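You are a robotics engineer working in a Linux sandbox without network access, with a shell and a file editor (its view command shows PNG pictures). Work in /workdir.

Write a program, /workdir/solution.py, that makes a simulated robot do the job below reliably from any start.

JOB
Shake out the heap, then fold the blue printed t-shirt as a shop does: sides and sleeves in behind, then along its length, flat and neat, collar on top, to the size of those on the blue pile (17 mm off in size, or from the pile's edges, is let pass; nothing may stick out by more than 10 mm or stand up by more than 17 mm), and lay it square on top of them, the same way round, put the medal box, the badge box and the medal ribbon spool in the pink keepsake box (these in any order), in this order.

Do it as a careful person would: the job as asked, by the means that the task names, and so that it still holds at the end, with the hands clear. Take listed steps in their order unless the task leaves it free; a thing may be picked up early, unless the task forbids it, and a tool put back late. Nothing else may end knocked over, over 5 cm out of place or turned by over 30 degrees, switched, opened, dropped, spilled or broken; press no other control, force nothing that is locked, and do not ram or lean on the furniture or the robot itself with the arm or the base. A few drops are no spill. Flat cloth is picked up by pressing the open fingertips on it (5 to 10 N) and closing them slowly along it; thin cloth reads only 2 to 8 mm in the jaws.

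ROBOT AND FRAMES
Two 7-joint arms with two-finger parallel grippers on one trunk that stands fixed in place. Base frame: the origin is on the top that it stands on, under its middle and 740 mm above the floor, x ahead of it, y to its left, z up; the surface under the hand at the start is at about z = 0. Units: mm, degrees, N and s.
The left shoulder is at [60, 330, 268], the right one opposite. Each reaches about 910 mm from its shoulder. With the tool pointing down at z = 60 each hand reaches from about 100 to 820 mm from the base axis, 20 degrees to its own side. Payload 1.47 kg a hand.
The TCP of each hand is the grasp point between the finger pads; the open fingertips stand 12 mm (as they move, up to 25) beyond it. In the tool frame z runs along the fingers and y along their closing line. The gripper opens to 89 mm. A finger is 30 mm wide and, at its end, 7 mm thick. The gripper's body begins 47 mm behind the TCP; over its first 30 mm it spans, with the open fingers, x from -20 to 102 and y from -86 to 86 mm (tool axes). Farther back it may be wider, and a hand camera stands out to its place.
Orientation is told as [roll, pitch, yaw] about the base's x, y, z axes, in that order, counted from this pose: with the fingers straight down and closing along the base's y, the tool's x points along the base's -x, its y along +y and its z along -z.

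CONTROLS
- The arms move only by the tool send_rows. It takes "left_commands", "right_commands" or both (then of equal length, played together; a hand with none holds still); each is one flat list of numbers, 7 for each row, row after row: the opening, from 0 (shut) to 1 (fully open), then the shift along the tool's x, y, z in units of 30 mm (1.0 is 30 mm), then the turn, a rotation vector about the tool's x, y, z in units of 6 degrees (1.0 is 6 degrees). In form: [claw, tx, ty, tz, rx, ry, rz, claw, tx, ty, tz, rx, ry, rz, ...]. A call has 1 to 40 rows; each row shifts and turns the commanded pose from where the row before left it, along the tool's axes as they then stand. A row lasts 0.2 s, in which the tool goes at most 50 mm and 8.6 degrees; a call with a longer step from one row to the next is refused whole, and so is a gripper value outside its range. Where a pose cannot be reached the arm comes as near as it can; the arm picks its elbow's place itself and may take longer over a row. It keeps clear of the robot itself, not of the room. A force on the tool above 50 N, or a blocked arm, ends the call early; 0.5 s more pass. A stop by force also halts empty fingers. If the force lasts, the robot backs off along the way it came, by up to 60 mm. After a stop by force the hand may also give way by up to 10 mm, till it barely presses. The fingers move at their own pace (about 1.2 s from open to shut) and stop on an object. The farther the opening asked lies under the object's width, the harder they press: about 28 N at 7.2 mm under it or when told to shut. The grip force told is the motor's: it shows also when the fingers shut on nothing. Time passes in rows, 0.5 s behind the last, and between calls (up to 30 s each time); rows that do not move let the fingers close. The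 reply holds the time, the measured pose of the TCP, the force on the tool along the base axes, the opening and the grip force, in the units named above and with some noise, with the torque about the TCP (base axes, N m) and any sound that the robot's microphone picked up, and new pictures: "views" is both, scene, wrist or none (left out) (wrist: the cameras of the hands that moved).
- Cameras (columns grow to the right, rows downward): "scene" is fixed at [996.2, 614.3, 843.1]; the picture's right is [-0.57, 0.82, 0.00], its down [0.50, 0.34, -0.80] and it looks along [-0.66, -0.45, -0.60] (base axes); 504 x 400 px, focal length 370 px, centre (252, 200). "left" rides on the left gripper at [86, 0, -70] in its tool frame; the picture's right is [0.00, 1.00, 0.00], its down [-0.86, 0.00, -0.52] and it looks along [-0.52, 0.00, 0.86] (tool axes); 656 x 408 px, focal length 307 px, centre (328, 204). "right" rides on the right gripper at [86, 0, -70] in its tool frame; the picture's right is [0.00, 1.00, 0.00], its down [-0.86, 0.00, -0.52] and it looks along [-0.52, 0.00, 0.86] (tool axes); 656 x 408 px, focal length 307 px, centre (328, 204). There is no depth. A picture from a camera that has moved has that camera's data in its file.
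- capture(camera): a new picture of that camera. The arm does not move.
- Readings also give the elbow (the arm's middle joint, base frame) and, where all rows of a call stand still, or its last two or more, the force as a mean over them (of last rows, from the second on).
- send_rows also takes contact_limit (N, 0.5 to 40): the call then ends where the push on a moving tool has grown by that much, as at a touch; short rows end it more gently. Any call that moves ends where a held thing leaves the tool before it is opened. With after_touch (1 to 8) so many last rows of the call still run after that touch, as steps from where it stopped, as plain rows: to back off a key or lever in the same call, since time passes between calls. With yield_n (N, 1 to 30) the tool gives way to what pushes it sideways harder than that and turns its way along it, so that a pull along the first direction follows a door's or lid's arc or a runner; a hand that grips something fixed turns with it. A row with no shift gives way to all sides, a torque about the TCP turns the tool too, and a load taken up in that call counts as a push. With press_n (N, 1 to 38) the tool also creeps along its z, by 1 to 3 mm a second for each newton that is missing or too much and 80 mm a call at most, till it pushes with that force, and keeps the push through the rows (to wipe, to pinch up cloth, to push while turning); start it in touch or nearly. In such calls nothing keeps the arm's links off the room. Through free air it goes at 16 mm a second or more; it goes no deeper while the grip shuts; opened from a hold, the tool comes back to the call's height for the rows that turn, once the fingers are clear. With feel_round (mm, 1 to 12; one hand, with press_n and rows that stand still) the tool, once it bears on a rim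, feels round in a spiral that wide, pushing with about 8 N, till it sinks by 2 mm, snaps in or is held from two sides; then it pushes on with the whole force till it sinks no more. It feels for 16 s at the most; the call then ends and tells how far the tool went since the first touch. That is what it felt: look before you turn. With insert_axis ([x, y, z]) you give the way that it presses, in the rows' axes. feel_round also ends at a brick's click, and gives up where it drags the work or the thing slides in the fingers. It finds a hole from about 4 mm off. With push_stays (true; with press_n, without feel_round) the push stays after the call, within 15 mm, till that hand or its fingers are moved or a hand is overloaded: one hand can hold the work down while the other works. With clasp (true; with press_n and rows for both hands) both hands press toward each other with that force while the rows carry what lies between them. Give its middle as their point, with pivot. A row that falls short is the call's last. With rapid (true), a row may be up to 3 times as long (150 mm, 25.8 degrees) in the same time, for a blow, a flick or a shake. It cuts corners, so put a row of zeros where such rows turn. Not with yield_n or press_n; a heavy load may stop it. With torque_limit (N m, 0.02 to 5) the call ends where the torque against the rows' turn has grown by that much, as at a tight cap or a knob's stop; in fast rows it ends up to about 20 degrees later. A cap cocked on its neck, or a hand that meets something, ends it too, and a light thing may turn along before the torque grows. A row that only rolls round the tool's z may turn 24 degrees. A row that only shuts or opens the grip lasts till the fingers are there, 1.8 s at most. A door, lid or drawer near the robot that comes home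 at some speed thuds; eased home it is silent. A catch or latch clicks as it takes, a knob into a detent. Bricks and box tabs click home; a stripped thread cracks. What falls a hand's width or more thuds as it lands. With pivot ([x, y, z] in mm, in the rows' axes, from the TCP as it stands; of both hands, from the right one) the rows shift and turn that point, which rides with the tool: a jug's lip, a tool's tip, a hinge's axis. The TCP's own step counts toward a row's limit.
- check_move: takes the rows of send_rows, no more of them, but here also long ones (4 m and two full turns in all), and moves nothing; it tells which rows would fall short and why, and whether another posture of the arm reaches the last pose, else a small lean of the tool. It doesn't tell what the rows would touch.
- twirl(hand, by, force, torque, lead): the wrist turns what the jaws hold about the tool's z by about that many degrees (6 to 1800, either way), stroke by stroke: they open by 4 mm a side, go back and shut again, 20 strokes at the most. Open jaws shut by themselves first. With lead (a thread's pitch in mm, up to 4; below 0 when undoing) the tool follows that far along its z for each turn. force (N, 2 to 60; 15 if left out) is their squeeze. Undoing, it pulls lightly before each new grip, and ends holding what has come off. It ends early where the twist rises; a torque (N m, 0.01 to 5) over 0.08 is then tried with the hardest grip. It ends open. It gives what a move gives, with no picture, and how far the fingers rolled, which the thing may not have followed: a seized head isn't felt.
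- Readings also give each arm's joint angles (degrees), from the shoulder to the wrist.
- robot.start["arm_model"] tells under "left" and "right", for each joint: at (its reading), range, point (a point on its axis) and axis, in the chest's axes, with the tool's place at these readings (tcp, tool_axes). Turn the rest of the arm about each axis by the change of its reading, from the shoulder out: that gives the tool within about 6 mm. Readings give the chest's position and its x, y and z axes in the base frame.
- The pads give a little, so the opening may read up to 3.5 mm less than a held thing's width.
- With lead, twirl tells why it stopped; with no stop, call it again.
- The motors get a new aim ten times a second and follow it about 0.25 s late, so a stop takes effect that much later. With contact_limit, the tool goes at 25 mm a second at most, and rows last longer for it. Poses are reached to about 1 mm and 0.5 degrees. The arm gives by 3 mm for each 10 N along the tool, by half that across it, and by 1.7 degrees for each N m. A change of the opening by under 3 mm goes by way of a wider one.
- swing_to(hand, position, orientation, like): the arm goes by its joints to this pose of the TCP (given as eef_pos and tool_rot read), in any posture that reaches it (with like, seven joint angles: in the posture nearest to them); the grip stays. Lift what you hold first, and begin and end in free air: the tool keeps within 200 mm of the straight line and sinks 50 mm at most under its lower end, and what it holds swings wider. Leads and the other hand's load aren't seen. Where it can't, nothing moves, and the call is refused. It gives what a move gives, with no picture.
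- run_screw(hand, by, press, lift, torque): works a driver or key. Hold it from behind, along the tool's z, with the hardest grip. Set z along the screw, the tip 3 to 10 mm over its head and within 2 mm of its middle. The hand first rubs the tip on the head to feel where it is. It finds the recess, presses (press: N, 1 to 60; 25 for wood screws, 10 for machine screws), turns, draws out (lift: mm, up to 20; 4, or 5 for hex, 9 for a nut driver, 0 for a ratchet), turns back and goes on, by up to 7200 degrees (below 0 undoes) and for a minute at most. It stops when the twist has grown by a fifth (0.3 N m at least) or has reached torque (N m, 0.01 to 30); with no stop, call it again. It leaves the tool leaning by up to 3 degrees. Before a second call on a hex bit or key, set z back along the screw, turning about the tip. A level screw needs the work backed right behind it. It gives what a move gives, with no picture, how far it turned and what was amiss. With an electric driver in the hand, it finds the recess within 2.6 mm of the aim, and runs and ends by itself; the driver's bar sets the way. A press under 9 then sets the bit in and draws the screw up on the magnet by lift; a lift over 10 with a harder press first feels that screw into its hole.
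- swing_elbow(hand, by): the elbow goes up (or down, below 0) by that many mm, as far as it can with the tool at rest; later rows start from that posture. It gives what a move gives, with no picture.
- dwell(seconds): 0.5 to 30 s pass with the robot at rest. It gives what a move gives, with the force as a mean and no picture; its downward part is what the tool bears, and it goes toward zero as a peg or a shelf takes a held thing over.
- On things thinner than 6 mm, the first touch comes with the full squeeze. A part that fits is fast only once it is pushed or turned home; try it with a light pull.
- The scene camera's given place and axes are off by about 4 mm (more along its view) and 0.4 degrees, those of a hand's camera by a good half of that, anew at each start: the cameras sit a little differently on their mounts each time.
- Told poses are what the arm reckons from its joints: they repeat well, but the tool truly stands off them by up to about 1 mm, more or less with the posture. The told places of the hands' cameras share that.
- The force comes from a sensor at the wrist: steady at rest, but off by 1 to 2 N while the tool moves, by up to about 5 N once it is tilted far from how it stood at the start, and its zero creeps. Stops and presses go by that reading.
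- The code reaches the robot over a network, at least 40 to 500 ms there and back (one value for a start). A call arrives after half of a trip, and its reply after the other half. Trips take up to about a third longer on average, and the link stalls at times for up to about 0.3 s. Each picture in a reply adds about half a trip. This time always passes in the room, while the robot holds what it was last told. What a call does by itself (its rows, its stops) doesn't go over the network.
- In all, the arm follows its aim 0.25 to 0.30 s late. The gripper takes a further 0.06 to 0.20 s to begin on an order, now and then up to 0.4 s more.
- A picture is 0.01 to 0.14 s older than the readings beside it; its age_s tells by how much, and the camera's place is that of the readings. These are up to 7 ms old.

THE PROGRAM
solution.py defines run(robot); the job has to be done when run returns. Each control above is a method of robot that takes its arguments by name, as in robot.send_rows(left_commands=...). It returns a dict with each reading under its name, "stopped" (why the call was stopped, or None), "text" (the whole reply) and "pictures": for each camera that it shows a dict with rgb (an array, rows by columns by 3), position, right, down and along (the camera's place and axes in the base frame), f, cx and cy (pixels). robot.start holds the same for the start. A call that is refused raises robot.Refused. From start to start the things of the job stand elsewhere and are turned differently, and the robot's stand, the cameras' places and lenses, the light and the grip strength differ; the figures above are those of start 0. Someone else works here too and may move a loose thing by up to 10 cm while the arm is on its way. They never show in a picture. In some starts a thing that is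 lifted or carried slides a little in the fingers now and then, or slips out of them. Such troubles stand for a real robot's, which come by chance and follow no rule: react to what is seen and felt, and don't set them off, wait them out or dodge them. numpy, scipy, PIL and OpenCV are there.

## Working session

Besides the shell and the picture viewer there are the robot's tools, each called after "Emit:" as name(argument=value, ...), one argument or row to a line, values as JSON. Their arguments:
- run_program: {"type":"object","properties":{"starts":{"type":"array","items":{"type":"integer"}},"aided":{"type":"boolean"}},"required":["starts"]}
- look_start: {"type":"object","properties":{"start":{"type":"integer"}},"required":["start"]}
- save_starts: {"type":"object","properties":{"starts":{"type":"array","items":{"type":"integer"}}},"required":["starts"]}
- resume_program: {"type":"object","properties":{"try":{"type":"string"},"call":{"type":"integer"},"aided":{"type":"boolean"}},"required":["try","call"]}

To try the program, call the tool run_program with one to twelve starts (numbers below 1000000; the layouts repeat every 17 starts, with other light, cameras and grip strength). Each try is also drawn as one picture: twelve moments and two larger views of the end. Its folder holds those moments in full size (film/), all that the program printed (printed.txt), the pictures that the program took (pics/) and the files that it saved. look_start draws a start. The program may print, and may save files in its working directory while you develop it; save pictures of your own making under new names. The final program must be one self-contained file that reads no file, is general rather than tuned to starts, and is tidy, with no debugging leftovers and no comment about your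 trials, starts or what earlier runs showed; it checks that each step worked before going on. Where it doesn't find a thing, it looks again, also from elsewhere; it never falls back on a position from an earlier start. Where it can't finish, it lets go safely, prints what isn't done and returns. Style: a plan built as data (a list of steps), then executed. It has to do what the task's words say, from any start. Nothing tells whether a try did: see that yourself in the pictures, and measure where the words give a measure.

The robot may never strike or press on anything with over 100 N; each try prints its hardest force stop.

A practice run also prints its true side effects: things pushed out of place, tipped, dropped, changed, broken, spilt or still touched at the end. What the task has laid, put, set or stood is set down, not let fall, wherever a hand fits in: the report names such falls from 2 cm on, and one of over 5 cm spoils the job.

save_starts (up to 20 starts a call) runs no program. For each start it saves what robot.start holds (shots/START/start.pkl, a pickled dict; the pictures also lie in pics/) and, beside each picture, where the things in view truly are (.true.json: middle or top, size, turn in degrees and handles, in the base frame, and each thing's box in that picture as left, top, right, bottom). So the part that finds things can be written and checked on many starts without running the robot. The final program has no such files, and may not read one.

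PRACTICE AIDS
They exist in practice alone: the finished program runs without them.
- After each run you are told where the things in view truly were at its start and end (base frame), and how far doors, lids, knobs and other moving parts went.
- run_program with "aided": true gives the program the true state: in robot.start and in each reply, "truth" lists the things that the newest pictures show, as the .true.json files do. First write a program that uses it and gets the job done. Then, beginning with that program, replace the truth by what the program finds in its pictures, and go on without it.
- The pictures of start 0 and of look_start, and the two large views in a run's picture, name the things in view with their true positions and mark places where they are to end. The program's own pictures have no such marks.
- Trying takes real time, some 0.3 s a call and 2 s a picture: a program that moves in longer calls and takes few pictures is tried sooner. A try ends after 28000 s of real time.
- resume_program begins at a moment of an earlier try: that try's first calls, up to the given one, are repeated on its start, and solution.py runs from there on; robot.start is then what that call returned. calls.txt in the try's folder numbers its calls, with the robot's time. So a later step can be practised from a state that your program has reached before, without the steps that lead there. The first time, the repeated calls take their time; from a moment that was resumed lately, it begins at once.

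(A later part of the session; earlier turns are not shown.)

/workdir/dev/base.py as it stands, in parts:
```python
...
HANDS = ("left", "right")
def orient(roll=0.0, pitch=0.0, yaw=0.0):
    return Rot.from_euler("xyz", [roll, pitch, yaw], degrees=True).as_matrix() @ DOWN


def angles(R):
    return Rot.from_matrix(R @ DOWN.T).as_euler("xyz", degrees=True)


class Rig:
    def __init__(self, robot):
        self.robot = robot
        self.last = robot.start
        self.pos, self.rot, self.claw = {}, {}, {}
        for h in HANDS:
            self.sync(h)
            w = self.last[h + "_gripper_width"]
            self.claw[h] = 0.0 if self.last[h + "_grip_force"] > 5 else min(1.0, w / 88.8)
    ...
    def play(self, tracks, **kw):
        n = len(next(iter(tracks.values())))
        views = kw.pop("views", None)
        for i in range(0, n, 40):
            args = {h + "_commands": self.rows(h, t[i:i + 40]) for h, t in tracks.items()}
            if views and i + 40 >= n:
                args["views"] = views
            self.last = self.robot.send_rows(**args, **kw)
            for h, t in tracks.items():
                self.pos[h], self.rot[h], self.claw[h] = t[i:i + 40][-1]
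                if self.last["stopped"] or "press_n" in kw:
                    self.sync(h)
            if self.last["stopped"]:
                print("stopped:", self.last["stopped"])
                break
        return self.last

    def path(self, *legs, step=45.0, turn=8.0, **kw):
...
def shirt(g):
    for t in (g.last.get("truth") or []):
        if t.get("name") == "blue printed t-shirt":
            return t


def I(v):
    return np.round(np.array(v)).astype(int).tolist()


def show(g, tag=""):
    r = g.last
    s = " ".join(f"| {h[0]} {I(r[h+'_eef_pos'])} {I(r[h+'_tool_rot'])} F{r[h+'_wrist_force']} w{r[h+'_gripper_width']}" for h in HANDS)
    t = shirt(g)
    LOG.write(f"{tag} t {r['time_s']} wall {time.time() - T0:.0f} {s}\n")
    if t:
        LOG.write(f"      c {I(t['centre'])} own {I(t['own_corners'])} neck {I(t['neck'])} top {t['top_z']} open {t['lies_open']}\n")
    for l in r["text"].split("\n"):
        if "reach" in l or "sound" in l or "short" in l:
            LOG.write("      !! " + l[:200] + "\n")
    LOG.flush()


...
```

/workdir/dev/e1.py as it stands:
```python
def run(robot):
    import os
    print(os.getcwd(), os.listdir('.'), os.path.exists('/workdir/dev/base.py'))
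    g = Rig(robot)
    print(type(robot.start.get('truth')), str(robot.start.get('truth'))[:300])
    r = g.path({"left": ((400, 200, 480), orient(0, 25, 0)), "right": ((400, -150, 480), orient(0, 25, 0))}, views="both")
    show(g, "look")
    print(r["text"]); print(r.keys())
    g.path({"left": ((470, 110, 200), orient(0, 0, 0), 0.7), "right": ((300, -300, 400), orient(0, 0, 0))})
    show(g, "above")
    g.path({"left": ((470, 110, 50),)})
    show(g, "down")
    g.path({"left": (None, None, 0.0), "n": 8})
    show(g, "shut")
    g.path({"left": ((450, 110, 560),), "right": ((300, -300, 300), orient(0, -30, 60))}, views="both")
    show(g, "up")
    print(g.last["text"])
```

View /workdir/dev/v.png

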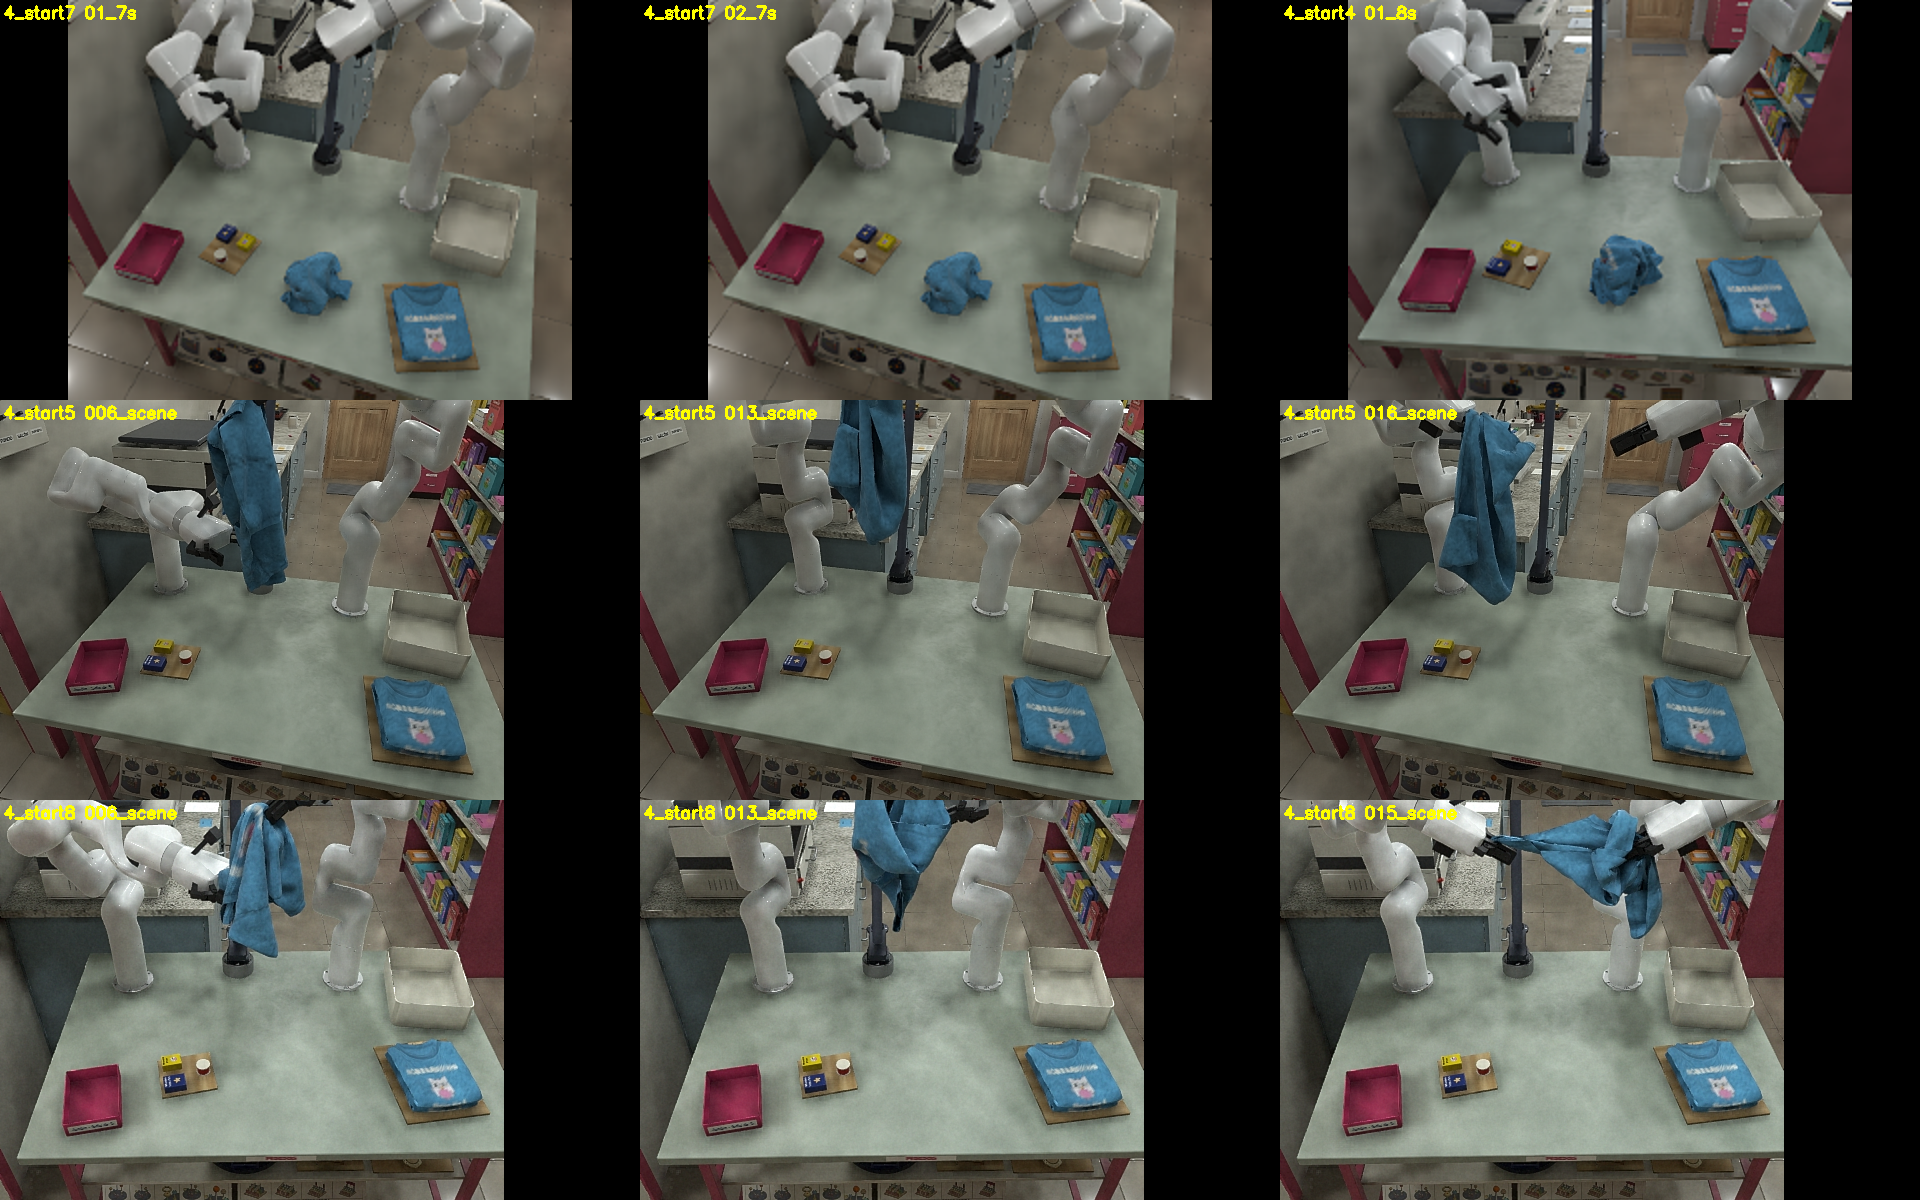

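```bash
cd /workdir; python3 - <<'E'
s=open('dev/base.py').read()
s=s.replace('''                print("stopped:", self.last["stopped"])
                break''','''                if "contact_limit" not in kw:
                    show(self, "STOP " + self.last["stopped"][:110])
                    raise Halt(self.last["stopped"])
                break''')
s=s.replace('class Rig:','class Halt(Exception):\n    pass\n\n\nclass Rig:')
s=s.replace('''w{r[h+'_gripper_width']}" for''','''w{r[h+'_gripper_width']} e{I(r[h+'_elbow'])}" for''').replace("F{r[h+'_wrist_force']}","F{I(r[h+'_wrist_force'])}")
s=s.replace('''    return np.round(np.array(v)).astype(int).tolist()''','''    return str(np.round(np.array(v)).astype(int).tolist()).replace(" ", "")''')
s+='''    START = int(os.getcwd().split("start")[-1].split("_")[0])

X0, Y0, NX, NY, MM = 0.0, -520.0, 380, 620, 2.0


def project(pic, P):
    d = np.asarray(P, float) - pic["position"]
    z = np.maximum(d @ np.asarray(pic["along"]), 1e-6)
    return pic["cx"] + pic["f"] * (d @ np.asarray(pic["right"])) / z, pic["cy"] + pic["f"] * (d @ np.asarray(pic["down"])) / z


def grid(z):
    x, y = np.meshgrid(X0 + MM * np.arange(NX), Y0 + MM * np.arange(NY), indexing="ij")
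    return np.dstack([x, y, np.full_like(x, z)])


def flatten(pic, z):
    u, v = project(pic, grid(z))
    return cv2.remap(pic["rgb"], (u - 0.5).astype(np.float32), (v - 0.5).astype(np.float32), cv2.INTER_LINEAR)


def blue(rgb):
    c = cv2.GaussianBlur(rgb, (0, 0), 0.7).astype(float) + 4
    r, g, b = c[..., 0], c[..., 1], c[..., 2]
    return (b > 1.45 * r) & (g > 1.25 * r) & (b > 1.02 * g) & (g > 0.58 * b) & (b > 26)


def cells(mask):
    return np.argwhere(mask) * MM + (X0, Y0)
'''
open('dev/base.py','w').write(s)
E
cat > dev/e3.py <<'E'
from scipy import ndimage as ndi
SG = {"left": 1, "right": -1}
OTHER = {"left": "right", "right": "left"}
FAST = dict(step=80, turn=16, rapid=True)

def shake(g, hands, amp=90, n=2):
    p = {h: g.pos[h].copy() for h in hands}
    lo = {h: (p[h] - (0, 0, amp),) for h in hands}; hi = {h: (p[h],) for h in hands}
    g.path(*([lo, hi] * n), {**hi, "n": 2}, step=149, rapid=True)

def cloth(pic, z=8):
    m = blue(flatten(pic, z))
    G = grid(0)
    m &= ~((G[..., 1] > PILE[1] - 128) & (G[..., 0] > 330))
    m = ndi.binary_opening(m, iterations=1)
    L, n = ndi.label(m)
    return ndi.binary_fill_holes(L == 1 + np.argmax(np.bincount(L.ravel())[1:]))

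def pinch(g, h, xy, yaw, w=0.4, force=6):
    R = orient(0, 0, yaw)
    g.path({h: ((*xy, 90), R, w)}, **FAST)
    g.path({h: ((*xy, 30),), "step": 30}); show(g, "over")
    g.path({h: (), "n": 4}, {h: (None, None, 0.0), "n": 4}, press_n=force); show(g, "pinched")

def calib(g):
    for h in HANDS:
        g.path({h: ((330, 200 * SG[h], 400), orient(0, 0, 90 * SG[h]))}, {h: ((380, 200 * SG[h], 480), orient(0, 30, 180 * SG[h]))}, views="both", **FAST); show(g, "look")
    h = "right"
    g.path({h: ((230, 0, 60), orient(0, 0, 180))}); show(g, "near")
    for w in (1, 0.7, 0.5, 0.35, 0.2, 0):
        g.path({h: (None, None, w)}, {h: ((230, 0, 32),)})
        g.path({h: ((230, 0, 0),), "step": 1.5}, contact_limit=3)
        g.path({h: (), "n": 3})
        LOG.write(f"touch {w} {g.last['right_gripper_width']} {g.last['right_eef_pos']} {g.last['right_wrist_force']}\n")
        g.path({h: ((230, 0, 35),)})
    for h in ("right", "left"):
        s = SG[h]
        g.path({h: ((350, 100 * s, 200), orient(0, 0, 180))})
        for p, a in [((650, 0, 150), (0, 0, 180)), ((450, -150, 150), (0, 0, 180)), ((250, -100, 60), (0, 0, 180)), ((130, 0, 60), (0, 0, 180)), ((200, 100, 60), (0, 0, 180)), ((250, 150, 60), (0, 0, 90)), ((300, 250, 160), (0, 0, 180)), ((400, 150, 160), (0, 0, 270)), ((450, 50, 550), (0, 20, 180)), ((450, 50, 650), (0, 40, 150)), ((400, 300, 450), (0, 30, 180))]:
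            g.path({h: ((p[0], p[1] * s, p[2]), orient(a[0], a[1], a[2] * s))}, **FAST); show(g, f"{h} {p} {a} " + I(g.last[h + "_joint angles"]))

def run(robot):
    global PILE
    g = Rig(robot)
    if START % 17 in (7, 4):
        return calib(g)
    t = shirt(g)
    c = np.array(t["centre"])
    r = g.path({h: ((380, 160 * SG[h] + 80, 400), orient(0, 0, 90 * SG[h])) for h in HANDS}, {h: ((420, 170 * SG[h] + 80, 480), orient(0, 30, 180)) for h in HANDS}, views="wrist", **FAST); show(g, "look")
    PILE = [t["centre"] for t in r["truth"] if t["name"].startswith("folded")][0]
    yc = PILE[1] - 330
    g.path({"left": ((c[0], c[1], 170), orient(0, 0, 180), 0.35), "right": ((420, -200, 450), orient(0, 20, 180))}, **FAST)
    g.path({"left": ((c[0], c[1], 85),)}, {"left": (None, None, 0.0)}); show(g, "grab")
    h = "left"
    for k in range(2):
        o = OTHER[h]; s = SG[h]
        g.path({h: (g.pos[h] + (0, 0, 100),)}, {h: ((520, yc, 620), orient(0, 40, 180 - 30 * s)), o: ((450, yc - 290 * s, 450), orient(0, 25, 180))}, **FAST)
        shake(g, [h]); show(g, "shaken")
        t = shirt(g)
        L = g.pos[h][2] - min(p[2] for p in t["own_corners"] + [t["neck"]])
        g.path({h: ((580, yc, L + 10), orient(0, 25, 180 - 20 * s))}, {h: ((540, yc, L - 50),)}, {h: ((330, yc + 40 * s, max(70, L - 270)), orient(0, 0, 180 - 20 * s)), o: ((560, yc - 190 * s, 380), orient(0, 25, 180))}, views="both"); show(g, "laid")
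        P = cells(cloth(g.last["pictures"][o]))
        d = np.linalg.norm(P - g.pos[h][:2], axis=1) - 1000 * (P[:, 0] < 380)
        tip = P[np.argmax(d)]
        near = P[np.linalg.norm(P - tip, axis=1) < 45]
        u = near.mean(0) - tip; u /= np.linalg.norm(u)
        LOG.write(f"tip {tip} u {u}\n")
        yaw = np.degrees(np.arctan2(u[1], u[0])) + (90 if START % 2 else 0)
        yaw = (yaw - 90) % 180 + 90
        pinch(g, o, tip + u * (20 if START % 2 else 22), yaw)
        if k == 0:
            g.path({h: (None, None, 0.6)}, {h: (g.pos[h] + (0, 0, 60),)}, {h: ((380, yc + 250 * s, 400),)}); show(g, "let go")
        h = o
    g.path({h: (g.pos[h] + (0, 0, 120),)}, {q: ((520, yc + 170 * SG[q], 500), orient(0, 25, 180)) for q in HANDS}); show(g, "both up")
    for k in range(12):
        g.path({q: (g.pos[q] + (0, 12 * SG[q], 0),) for q in HANDS})
        if g.last["right_wrist_force"][1] - g.last["left_wrist_force"][1] > 5:
            break
    show(g, "taut")
    shake(g, HANDS); show(g, "shaken")
    Y = {q: g.pos[q][1] for q in HANDS}
    g.path({q: ((500, Y[q], 300), orient(0, 0, 180)) for q in HANDS}, {q: ((460, Y[q], 220),) for q in HANDS}, {q: ((230, Y[q] - (yc - 20), 40),) for q in HANDS}); show(g, "laid")
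    g.path({q: (None, None, 0.5) for q in HANDS}, {q: (g.pos[q] + (0, 0, 80),) for q in HANDS}, {q: ((420, 170 * SG[q] + 60, 480), orient(0, 30, 180), 1.0) for q in HANDS}, views="both"); show(g, "end")
    robot.dwell(seconds=3); show(g, "dwell")
E
cat dev/base.py dev/e3.py > solution.py
```

```text
(no output)
```

Emit:
run_program(
  starts=[7,0,3,5,14,8,13],
  aided=true,
)

```text
start 7: the program ran to its end; ended at 90 s after 51 calls; force stops 0; side effects: none; picture: runs/005_start7/film.png
truly, at the start (base frame, mm): blue printed t-shirt middle [487.0, 106.0, 37.0], its own corners (two of the hem, then the upper outer ends) [[480.0, 64.0, 1.0], [461.0, 114.0, 2.0], [485.0, 208.0, 1.0], [546.0, 67.0, 1.0]], the middle of its top edge [469.0, 148.0, 41.0], 19% lying open; medal box middle [395.0, -196.0, 19.0], turned 78.0 degrees; keepsake box top [530.0, -376.0, 4.0], turned 91.0 degrees; badge box middle [409.0, -125.0, 20.0], turned 78.0 degrees; medal ribbon spool middle [478.0, -176.0, 21.0], turned 78.0 degrees; keepsake board middle [435.0, -167.0, 4.0], turned 78.0 degrees; folded blue t-shirt middle [507.0, 437.0, 39.0], turned 110.0 degrees; folded blue t-shirt middle [505.0, 433.0, 18.0], turned 109.0 degrees; shirt board middle [504.0, 434.0, 4.0], turned 110.0 degrees; pink keepsake box middle [530.0, -376.0, 23.0], turned 91.0 degrees
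truly, at the end (base frame, mm): blue printed t-shirt middle [487.0, 106.0, 37.0], its own corners (two of the hem, then the upper outer ends) [[480.0, 64.0, 1.0], [461.0, 114.0, 2.0], [485.0, 208.0, 1.0], [546.0, 67.0, 1.0]], the middle of its top edge [469.0, 148.0, 41.0], 19% lying open; medal box middle [395.0, -196.0, 19.0], turned 78.0 degrees; keepsake box top [530.0, -376.0, 4.0], turned 91.0 degrees; badge box middle [409.0, -125.0, 20.0], turned 78.0 degrees; medal ribbon spool middle [478.0, -176.0, 21.0], turned 78.0 degrees; folded blue t-shirt middle [507.0, 437.0, 39.0], turned 110.0 degrees

start 0: the program crashed; ended at 4 s after 1 calls; force stops 0; side effects: none; picture: runs/005_start0/film.png
truly, at the start (base frame, mm): blue printed t-shirt middle [487.0, 106.0, 37.0], its own corners (two of the hem, then the upper outer ends) [[480.0, 64.0, 1.0], [461.0, 114.0, 2.0], [485.0, 208.0, 1.0], [546.0, 67.0, 1.0]], the middle of its top edge [469.0, 148.0, 41.0], 19% lying open; medal box middle [356.0, -198.0, 19.0], turned 70.0 degrees; keepsake box top [609.0, -263.0, 4.0], turned -13.0 degrees; badge box middle [380.0, -130.0, 20.0], turned 70.0 degrees; medal ribbon spool middle [441.0, -190.0, 21.0], turned 70.0 degrees; folded blue t-shirt middle [496.0, 473.0, 39.0], turned 98.0 degrees; keepsake board middle [400.0, -175.0, 4.0], turned 70.0 degrees; folded blue t-shirt middle [494.0, 470.0, 18.0], turned 96.0 degrees; shirt board middle [493.0, 470.0, 4.0], turned 97.0 degrees; pink keepsake box middle [609.0, -263.0, 23.0], turned -13.0 degrees; shirt tub middle [192.0, 557.0, 45.0], turned 90.0 degrees
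truly, at the end (base frame, mm): blue printed t-shirt middle [487.0, 106.0, 37.0], its own corners (two of the hem, then the upper outer ends) [[480.0, 64.0, 1.0], [461.0, 114.0, 2.0], [485.0, 208.0, 1.0], [546.0, 67.0, 1.0]], the middle of its top edge [469.0, 148.0, 41.0], 19% lying open; medal box middle [356.0, -198.0, 19.0], turned 70.0 degrees; keepsake box top [609.0, -263.0, 4.0], turned -13.0 degrees; badge box middle [380.0, -130.0, 20.0], turned 70.0 degrees; medal ribbon spool middle [441.0, -190.0, 21.0], turned 70.0 degrees
Traceback (most recent call last):
  File "solution.py", line 189, in run
    PILE = [t["centre"] for t in r["truth"] if t["name"].startswith("folded")][0]
           ~~~~~~~~~~~~~~~~~~~~~~~~~~~~~~~~~~~~~~~~~~~~~~~~~~~~~~~~~~~~~~~~~~~^^^
IndexError: list index out of range

start 3: the program crashed; ended at 3 s after 1 calls; force stops 0; side effects: none; picture: runs/005_start3/film.png
truly, at the start (base frame, mm): blue printed t-shirt middle [487.0, 106.0, 37.0], its own corners (two of the hem, then the upper outer ends) [[480.0, 64.0, 1.0], [461.0, 114.0, 2.0], [485.0, 208.0, 1.0], [546.0, 67.0, 1.0]], the middle of its top edge [469.0, 148.0, 41.0], 19% lying open; medal box middle [490.0, -191.0, 19.0], turned 61.0 degrees; keepsake box top [538.0, -368.0, 4.0], turned 91.0 degrees; badge box middle [525.0, -128.0, 20.0], turned 61.0 degrees; medal ribbon spool middle [576.0, -197.0, 21.0], turned 61.0 degrees; keepsake board middle [537.0, -176.0, 4.0], turned 61.0 degrees; pink keepsake box middle [538.0, -368.0, 23.0], turned 91.0 degrees; folded blue t-shirt middle [512.0, 456.0, 39.0], turned 88.0 degrees; folded blue t-shirt middle [509.0, 453.0, 18.0], turned 87.0 degrees
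truly, at the end (base frame, mm): blue printed t-shirt middle [487.0, 106.0, 37.0], its own corners (two of the hem, then the upper outer ends) [[480.0, 64.0, 1.0], [461.0, 114.0, 2.0], [485.0, 208.0, 1.0], [546.0, 67.0, 1.0]], the middle of its top edge [469.0, 148.0, 41.0], 19% lying open; medal box middle [490.0, -191.0, 19.0], turned 61.0 degrees; keepsake box top [538.0, -368.0, 4.0], turned 91.0 degrees; badge box middle [525.0, -128.0, 20.0], turned 61.0 degrees; medal ribbon spool middle [576.0, -197.0, 21.0], turned 61.0 degrees
Traceback (most recent call last):
  File "solution.py", line 189, in run
    PILE = [t["centre"] for t in r["truth"] if t["name"].startswith("folded")][0]
           ~~~~~~~~~~~~~~~~~~~~~~~~~~~~~~~~~~~~~~~~~~~~~~~~~~~~~~~~~~~~~~~~~~~^^^
IndexError: list index out of range

start 5: the program crashed; ended at 3 s after 1 calls; force stops 0; side effects: none; picture: runs/005_start5/film.png
truly, at the start (base frame, mm): blue printed t-shirt middle [453.0, 123.0, 37.0], its own corners (two of the hem, then the upper outer ends) [[460.0, 166.0, 1.0], [479.0, 116.0, 2.0], [455.0, 21.0, 1.0], [394.0, 162.0, 1.0]], the middle of its top edge [471.0, 81.0, 39.0], 19% lying open; medal box middle [480.0, -211.0, 19.0], turned -178.0 degrees; keepsake box top [522.0, -357.0, 4.0], turned 108.0 degrees; badge box middle [408.0, -213.0, 20.0], turned -178.0 degrees; medal ribbon spool middle [441.0, -134.0, 21.0], turned -178.0 degrees; keepsake board middle [443.0, -178.0, 4.0], turned -178.0 degrees; folded blue t-shirt middle [522.0, 477.0, 39.0], turned 93.0 degrees; folded blue t-shirt middle [519.0, 474.0, 18.0], turned 92.0 degrees; pink keepsake box middle [522.0, -357.0, 23.0], turned 108.0 degrees; shirt board middle [519.0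, 475.0, 4.0], turned 93.0 degrees
truly, at the end (base frame, mm): blue printed t-shirt middle [453.0, 123.0, 37.0], its own corners (two of the hem, then the upper outer ends) [[460.0, 166.0, 1.0], [479.0, 116.0, 2.0], [455.0, 21.0, 1.0], [394.0, 162.0, 1.0]], the middle of its top edge [471.0, 81.0, 39.0], 19% lying open; medal box middle [480.0, -211.0, 19.0], turned -178.0 degrees; keepsake box top [522.0, -357.0, 4.0], turned 108.0 degrees; badge box middle [408.0, -213.0, 20.0], turned -178.0 degrees; medal ribbon spool middle [441.0, -134.0, 21.0], turned -178.0 degrees
Traceback (most recent call last):
  File "solution.py", line 189, in run
    PILE = [t["centre"] for t in r["truth"] if t["name"].startswith("folded")][0]
           ~~~~~~~~~~~~~~~~~~~~~~~~~~~~~~~~~~~~~~~~~~~~~~~~~~~~~~~~~~~~~~~~~~~^^^
IndexError: list index out of range

start 14: the program crashed; ended at 3 s after 1 calls; force stops 0; side effects: none; picture: runs/005_start14/film.png
truly, at the start (base frame, mm): blue printed t-shirt middle [453.0, 123.0, 37.0], its own corners (two of the hem, then the upper outer ends) [[460.0, 166.0, 1.0], [479.0, 116.0, 2.0], [455.0, 21.0, 1.0], [394.0, 162.0, 1.0]], the middle of its top edge [471.0, 81.0, 39.0], 19% lying open; medal box middle [444.0, -233.0, 19.0], turned 148.0 degrees; keepsake box top [571.0, -384.0, 4.0], turned 77.0 degrees; badge box middle [383.0, -195.0, 20.0], turned 148.0 degrees; medal ribbon spool middle [454.0, -148.0, 21.0], turned 148.0 degrees; keepsake board middle [431.0, -185.0, 4.0], turned 148.0 degrees; folded blue t-shirt middle [526.0, 483.0, 39.0], turned 80.0 degrees; folded blue t-shirt middle [523.0, 480.0, 18.0], turned 78.0 degrees; shirt board middle [522.0, 481.0, 4.0], turned 79.0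 degrees
truly, at the end (base frame, mm): blue printed t-shirt middle [453.0, 123.0, 37.0], its own corners (two of the hem, then the upper outer ends) [[460.0, 166.0, 1.0], [479.0, 116.0, 2.0], [455.0, 21.0, 1.0], [394.0, 162.0, 1.0]], the middle of its top edge [471.0, 81.0, 39.0], 19% lying open; medal box middle [444.0, -233.0, 19.0], turned 148.0 degrees; keepsake box top [571.0, -384.0, 4.0], turned 77.0 degrees; badge box middle [383.0, -195.0, 20.0], turned 148.0 degrees; medal ribbon spool middle [454.0, -148.0, 21.0], turned 148.0 degrees
Traceback (most recent call last):
  File "solution.py", line 189, in run
    PILE = [t["centre"] for t in r["truth"] if t["name"].startswith("folded")][0]
           ~~~~~~~~~~~~~~~~~~~~~~~~~~~~~~~~~~~~~~~~~~~~~~~~~~~~~~~~~~~~~~~~~~~^^^
IndexError: list index out of range

start 8: the program crashed; ended at 3 s after 1 calls; force stops 0; side effects: none; picture: runs/005_start8/film.png
truly, at the start (base frame, mm): blue printed t-shirt middle [475.0, 102.0, 33.0], its own corners (two of the hem, then the upper outer ends) [[555.0, 110.0, 2.0], [482.0, 93.0, 1.0], [429.0, 202.0, 1.0], [531.0, 32.0, 1.0]], the middle of its top edge [383.0, 126.0, 2.0], 20% lying open; medal box middle [499.0, -158.0, 19.0], turned -168.0 degrees; keepsake box top [548.0, -352.0, 4.0], turned 101.0 degrees; badge box middle [429.0, -173.0, 20.0], turned -168.0 degrees; medal ribbon spool middle [448.0, -89.0, 21.0], turned -168.0 degrees; keepsake board middle [457.0, -132.0, 4.0], turned -168.0 degrees; pink keepsake box middle [548.0, -352.0, 23.0], turned 101.0 degrees; folded blue t-shirt middle [485.0, 494.0, 39.0], turned 98.0 degrees; folded blue t-shirt middle [483.0, 490.0, 18.0], turned 97.0 degrees; shirt board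 middle [482.0, 491.0, 4.0], turned 97.0 degrees
truly, at the end (base frame, mm): blue printed t-shirt middle [475.0, 102.0, 33.0], its own corners (two of the hem, then the upper outer ends) [[555.0, 110.0, 2.0], [482.0, 93.0, 1.0], [429.0, 202.0, 1.0], [531.0, 32.0, 1.0]], the middle of its top edge [383.0, 126.0, 2.0], 20% lying open; medal box middle [499.0, -158.0, 19.0], turned -168.0 degrees; keepsake box top [548.0, -352.0, 4.0], turned 101.0 degrees; badge box middle [429.0, -173.0, 20.0], turned -168.0 degrees; medal ribbon spool middle [448.0, -89.0, 21.0], turned -168.0 degrees
Traceback (most recent call last):
  File "solution.py", line 189, in run
    PILE = [t["centre"] for t in r["truth"] if t["name"].startswith("folded")][0]
           ~~~~~~~~~~~~~~~~~~~~~~~~~~~~~~~~~~~~~~~~~~~~~~~~~~~~~~~~~~~~~~~~~~~^^^
IndexError: list index out of range

start 13: the program crashed; ended at 3 s after 1 calls; force stops 0; side effects: none; picture: runs/005_start13/film.png
truly, at the start (base frame, mm): blue printed t-shirt middle [475.0, 102.0, 33.0], its own corners (two of the hem, then the upper outer ends) [[555.0, 110.0, 2.0], [482.0, 93.0, 1.0], [429.0, 202.0, 1.0], [531.0, 32.0, 1.0]], the middle of its top edge [383.0, 126.0, 2.0], 20% lying open; medal box middle [417.0, -193.0, 19.0], turned 65.0 degrees; keepsake box top [521.0, -379.0, 4.0], turned 67.0 degrees; badge box middle [447.0, -128.0, 20.0], turned 65.0 degrees; medal ribbon spool middle [503.0, -194.0, 21.0], turned 65.0 degrees; keepsake board middle [463.0, -175.0, 4.0], turned 65.0 degrees; folded blue t-shirt middle [516.0, 442.0, 39.0], turned 81.0 degrees; folded blue t-shirt middle [513.0, 440.0, 18.0], turned 79.0 degrees; shirt board middle [512.0, 441.0, 4.0], turned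 80.0 degrees; pink keepsake box middle [521.0, -379.0, 23.0], turned 67.0 degrees
truly, at the end (base frame, mm): blue printed t-shirt middle [475.0, 102.0, 33.0], its own corners (two of the hem, then the upper outer ends) [[555.0, 110.0, 2.0], [482.0, 93.0, 1.0], [429.0, 202.0, 1.0], [531.0, 32.0, 1.0]], the middle of its top edge [383.0, 126.0, 2.0], 20% lying open; medal box middle [417.0, -193.0, 19.0], turned 65.0 degrees; keepsake box top [521.0, -379.0, 4.0], turned 67.0 degrees; badge box middle [447.0, -128.0, 20.0], turned 65.0 degrees; medal ribbon spool middle [503.0, -194.0, 21.0], turned 65.0 degrees
Traceback (most recent call last):
  File "solution.py", line 189, in run
    PILE = [t["centre"] for t in r["truth"] if t["name"].startswith("folded")][0]
           ~~~~~~~~~~~~~~~~~~~~~~~~~~~~~~~~~~~~~~~~~~~~~~~~~~~~~~~~~~~~~~~~~~~^^^
IndexError: list index out of range
```

```bash
cd /workdir; for d in runs/005*; do head -1 $d/log.txt; done; grep -v '^      c' runs/005_start7/log.txt | cut -c1-260 | sed -E 's/F\[[^]]*\] //g; s/ w[0-9.]+//g; s/wall [0-9]+//'
```

```text
Wed Dec 23 12:19:55 2026
Wed Dec 23 12:19:56 2026
Wed Dec 23 12:19:55 2026
Wed Dec 23 12:20:32 2026
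Wed Dec 23 12:19:53 2026
Wed Dec 23 12:19:54 2026
Wed Dec 23 12:19:55 2026
Wed Dec 23 12:19:54 2026
look t 3.0  | l [380,201,480] [0,30,-180] e[-84,389,522] | r [448,-118,283] [0,0,0] e[78,-328,565]
look t 6.2  | l [380,200,480] [0,30,180] e[-84,389,522] | r [380,-200,480] [0,30,180] e[-113,-310,509]
near t 9.3  | l [380,200,480] [0,30,180] e[-84,389,522] | r [230,0,60] [0,0,180] e[92,-286,561]
touch 1 88.9 [230.7, 0.5, 12.4] [0.2, -0.2, 0.7]
touch 0.7 61.9 [229.2, -0.6, 20.7] [-0.3, 0.2, 0.3]
touch 0.5 43.9 [229.0, -0.7, 23.7] [-0.1, 0.6, 0.5]
touch 0.35 31.0 [230.4, -0.6, 25.1] [0.0, 0.1, 0.3]
touch 0.2 18.0 [229.6, 0.5, 25.3] [-0.1, 0.2, 0.4]
touch 0 0.0 [230.3, -0.4, 24.8] [-0.1, 0.2, -0.1]
right (650, 0, 150) (0, 0, 180) [10,52,36,60,-29,76,42] t 48.3  | l [380,200,480] [0,30,180] e[-84,389,522] | r [650,0,150] [0,0,-180] e[308,-256,414]
right (450, -150, 150) (0, 0, 180) [20,40,42,84,-28,67,67] t 50.5  | l [380,200,480] [0,30,180] e[-84,389,522] | r [451,149,150] [0,0,-180] e[253,-222,467]
right (250, -100, 60) (0, 0, 180) [18,23,49,127,-27,40,85] t 52.5  | l [380,200,480] [0,30,180] e[-84,389,522] | r [250,100,61] [0,0,-180] e[188,-247,524]
right (130, 0, 60) (0, 0, 180) [20,-11,61,156,19,31,64] t 53.6  | l [380,200,480] [0,30,180] e[-84,389,522] | r [131,0,59] [0,0,-180] e[14,-297,560]
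right (200, 100, 60) (0, 0, 180) [24,-24,41,168,29,34,38] t 55.5  | l [380,200,480] [0,30,180] e[-84,389,522] | r [200,-100,60] [0,0,-180] e[-30,-333,552]
right (250, 150, 60) (0, 0, 90) [32,-22,14,170,10,31,-54] t 57.3  | l [380,200,480] [0,30,180] e[-84,389,522] | r [250,-150,59] [0,0,-90] e[3,-351,559]
right (300, 250, 160) (0, 0, 180) [2,-43,17,163,14,59,7] t 59.1  | l [380,200,480] [0,30,180] e[-84,389,522] | r [300,-250,159] [0,0,180] e[-104,-319,516]
right (400, 150, 160) (0, 0, 270) [-23,-17,49,140,17,52,104] t 61.7  | l [380,200,480] [0,30,180] e[-84,389,522] | r [400,-151,160] [0,0,90] e[26,-273,558]
right (450, 50, 550) (0, 20, 180) [-8,0,50,68,-13,97,39] t 63.6  | l [380,200,480] [0,30,180] e[-84,389,522] | r [450,-51,550] [0,20,-180] e[97,-295,561]
right (450, 50, 650) (0, 40, 150) [-7,-15,32,75,10,78,-1] t 64.8  | l [380,200,480] [0,30,180] e[-84,389,522] | r [449,-52,649] [0,40,-150] e[31,-298,563]
right (400, 300, 450) (0, 30, 180) [-14,-48,12,130,12,68,-6] t 67.2  | l [380,200,480] [0,30,180] e[-84,389,522] | r [401,-301,449] [0,30,-180] e[-116,-274,501]
left (650, 0, 150) (0, 0, 180) [26,47,7,61,-5,72,32] t 71.8  | l [649,2,150] [0,0,-180] e[283,217,429] | r [401,-300,449] [0,30,-180] e[-116,-274,502]
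left (450, -150, 150) (0, 0, 180) [43,33,10,85,-6,63,55] t 74.1  | l [450,-148,149] [0,0,-180] e[203,184,485] | r [401,-300,450] [0,30,-180] e[-116,-274,502]
left (250, -100, 60) (0, 0, 180) [51,16,15,128,-7,37,71] t 76.1  | l [250,-99,60] [0,0,-180] e[131,221,536] | r [401,-300,450] [0,30,-180] e[-116,-274,502]
left (130, 0, 60) (0, 0, 180) [56,-7,23,156,5,30,74] t 77.2  | l [129,2,60] [0,0,-180] e[51,307,565] | r [401,-300,450] [0,30,-180] e[-116,-274,502]
left (200, 100, 60) (0, 0, 180) [52,-20,7,169,5,31,55] t 78.2  | l [199,102,60] [0,0,-180] e[24,366,561] | r [401,-300,450] [0,30,-180] e[-116,-274,502]
left (250, 150, 60) (0, 0, 90) [57,-22,-17,170,-12,32,-39] t 81.0  | l [249,152,60] [0,0,90] e[38,393,558] | r [401,-300,450] [0,30,-180] e[-116,-274,502]
left (300, 250, 160) (0, 0, 180) [26,-42,-8,163,-6,59,24] t 82.8  | l [299,252,161] [0,0,-180] e[-79,407,520] | r [401,-300,450] [0,30,-180] e[-116,-274,502]
left (400, 150, 160) (0, 0, 270) [14,-11,14,140,3,51,115] t 84.7  | l [399,151,160] [0,0,-90] e[50,320,565] | r [401,-300,450] [0,30,-180] e[-116,-274,502]
left (450, 50, 550) (0, 20, 180) [25,0,18,68,-14,97,39] t 86.5  | l [450,50,549] [0,20,180] e[100,294,561] | r [401,-300,450] [0,30,-180] e[-116,-274,501]
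left (450, 50, 650) (0, 40, 150) [23,-11,12,74,-2,78,5] t 87.8  | l [450,50,649] [0,40,150] e[50,323,565] | r [401,-300,450] [0,30,-180] e[-116,-274,502]
left (400, 300, 450) (0, 30, 180) [13,-46,-3,129,-8,68,12] t 90.2  | l [401,300,451] [0,30,180] e[-111,373,508] | r [401,-300,450] [0,30,-180] e[-116,-274,502]
```

```bash
cd /workdir
cat > dev/ld.py <<'E'
import json,cv2,numpy as np,glob,sys
sys.path.insert(0,'/workdir/dev')
def pic(f):
    p={k:(np.array(v) if isinstance(v,list) else v) for k,v in json.load(open(f[:-4]+'.json')).items()}
    p['rgb']=cv2.imread(f)[...,::-1].copy(); return p
def sheet(ims,cols,out='/workdir/dev/v.png',sc=1):
    H=max(i.shape[0] for i in ims);W=max(i.shape[1] for i in ims)
    c=np.zeros((H*((len(ims)+cols-1)//cols),W*cols,3),np.uint8)
    for k,i in enumerate(ims): c[k//cols*H:k//cols*H+i.shape[0],k%cols*W:k%cols*W+i.shape[1]]=i
    if sc!=1: c=cv2.resize(c,None,fx=sc,fy=sc,interpolation=cv2.INTER_AREA if sc<1 else cv2.INTER_CUBIC)
    cv2.imwrite(out,c[...,::-1])
def label(im,t):
    im=np.ascontiguousarray(im); cv2.putText(im,t,(3,16),0,0.55,(255,255,0),2); return im
E
python3 - <<'E'
import sys; sys.path.insert(0,'dev')
from ld import *; from base import *
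ims=[]
for s in (0,14,13):
  for h in HANDS:
    p=pic(f'runs/005_start{s}/pics/001_{h}.png'); f=flatten(p,8); m=blue(f)
    cv2.drawContours(f,cv2.findContours(m.astype(np.uint8),cv2.RETR_LIST,1)[0],-1,(255,0,0),1); ims.append(label(f,f'{s}{h}'))
sheet(ims,2,sc=0.8)
E
```

```text
(no output)
```

View /workdir/dev/v.png

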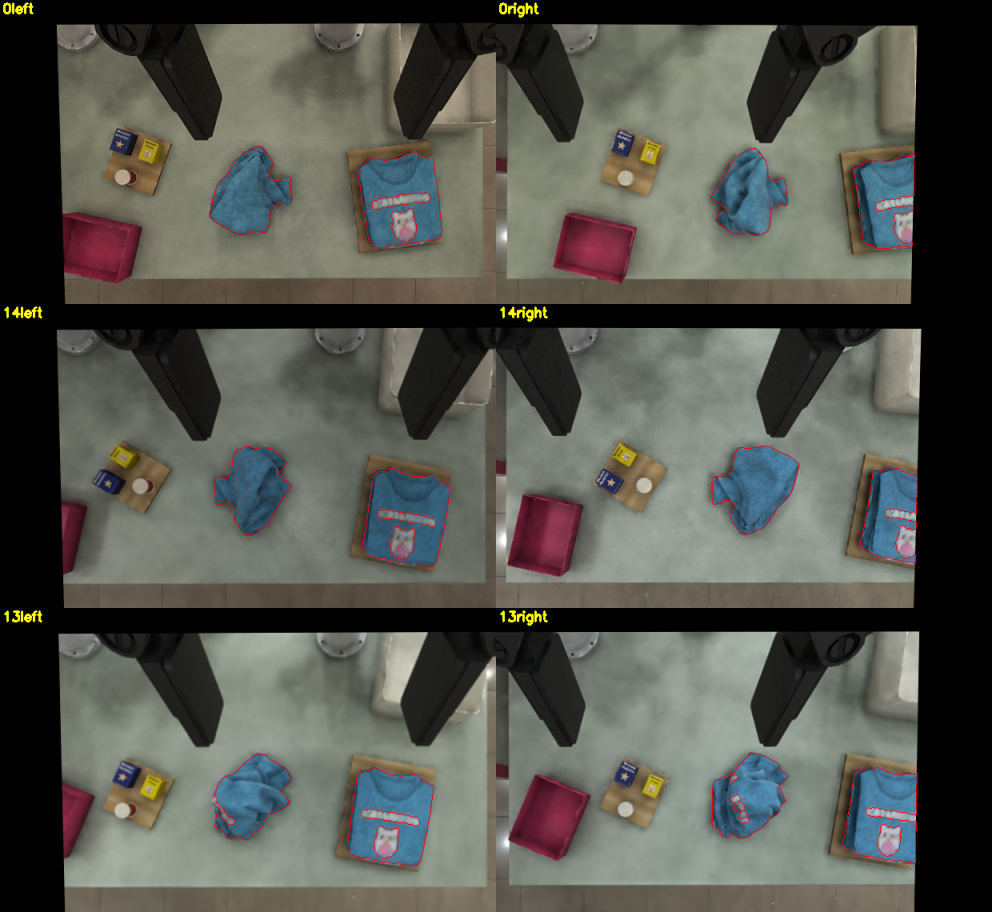

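```bash
cd /workdir; python3 - <<'E'
s=open('dev/e3.py').read()
s=s.replace('''[t["centre"] for t in r["truth"] if t["name"].startswith("folded")][0]''','''(lambda P: P[P[:, 1] > 270].mean(0))(cells(blue(flatten(r["pictures"]["left"], 50))))''')
s=s.replace("    yc = PILE[1] - 330\n","    yc = 125\n")
s=s.replace("((560, yc - 190 * s, 380), orient(0, 25, 180))","((500, yc - 200 * s, 380), orient(0, 25, 180))")
s=s.replace("t = shirt(g)\n        L =","t = shirt(g) or dict(own_corners=[], neck=(0, 0, 200))\n        L =")
open('dev/e3.py','w').write(s)
E
cat dev/base.py dev/e3.py > solution.py
cat > dev/mock.py <<'E'
"""dry run: kinematic stand-in that replays stored pictures, to catch coding errors and over-long rows"""
import sys,os,pickle,runpy,numpy as np,json
sys.path.insert(0,'/workdir/dev')
from ld import pic
from base import orient,angles,Rot
class R:
    class Refused(Exception): pass
    def __init__(s,n,pics):
        s.start=pickle.load(open(f'/workdir/shots/{n}/start.pkl','rb'))
        s.start['truth']=json.load(open(f'/workdir/shots/{n}/pics/000_scene.true.json'))['things']
        s.r=dict(s.start); s.pics=pics
    def send_rows(s,left_commands=None,right_commands=None,views=None,rapid=False,**k):
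        r=dict(s.r)
        if left_commands and right_commands: assert len(left_commands)==len(right_commands)
        for h,c in (('left',left_commands),('right',right_commands)):
            if not c: continue
            c=np.array(c).reshape(-1,7); assert len(c)<=40
            p=np.array(r[h+'_eef_pos']);Q=orient(*r[h+'_tool_rot'])
            for w in c:
                assert 0<=w[0]<=1 and np.linalg.norm(w[1:4])*30<=(150 if rapid else 50) and np.linalg.norm(w[4:])*6<=(25.8 if rapid else 8.6),w
                p=p+Q@w[1:4]*30;Q=Q@Rot.from_rotvec(np.radians(w[4:]*6)).as_matrix()
            r[h+'_eef_pos']=list(p);r[h+'_tool_rot']=list(angles(Q));r[h+'_gripper_width']=max(2.7,88.8*w[0]);n=len(c)
        r['time_s']=round(r['time_s']+.6+.2*n,1); r['pictures']=s.pics if views else {}
        s.r=r; return r
    def dwell(s,seconds): return s.r
    def capture(s,camera): return dict(s.r,pictures=s.pics)
if __name__=='__main__':
    n=int(sys.argv[1]); os.makedirs(f'/tmp/runs/mock_start{n}',exist_ok=True)
    pics={h:pic(f'/workdir/{sys.argv[2]}_{h}.png') for h in ('left','right')}
    os.chdir(f'/tmp/runs/mock_start{n}')
    r=R(n,pics); runpy.run_path('/workdir/solution.py')['run'](r); print('ok, robot time',r.r['time_s'])
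E
python3 dev/mock.py 0 runs/005_start0/pics/001
```

```text
ok, robot time 52.8
```

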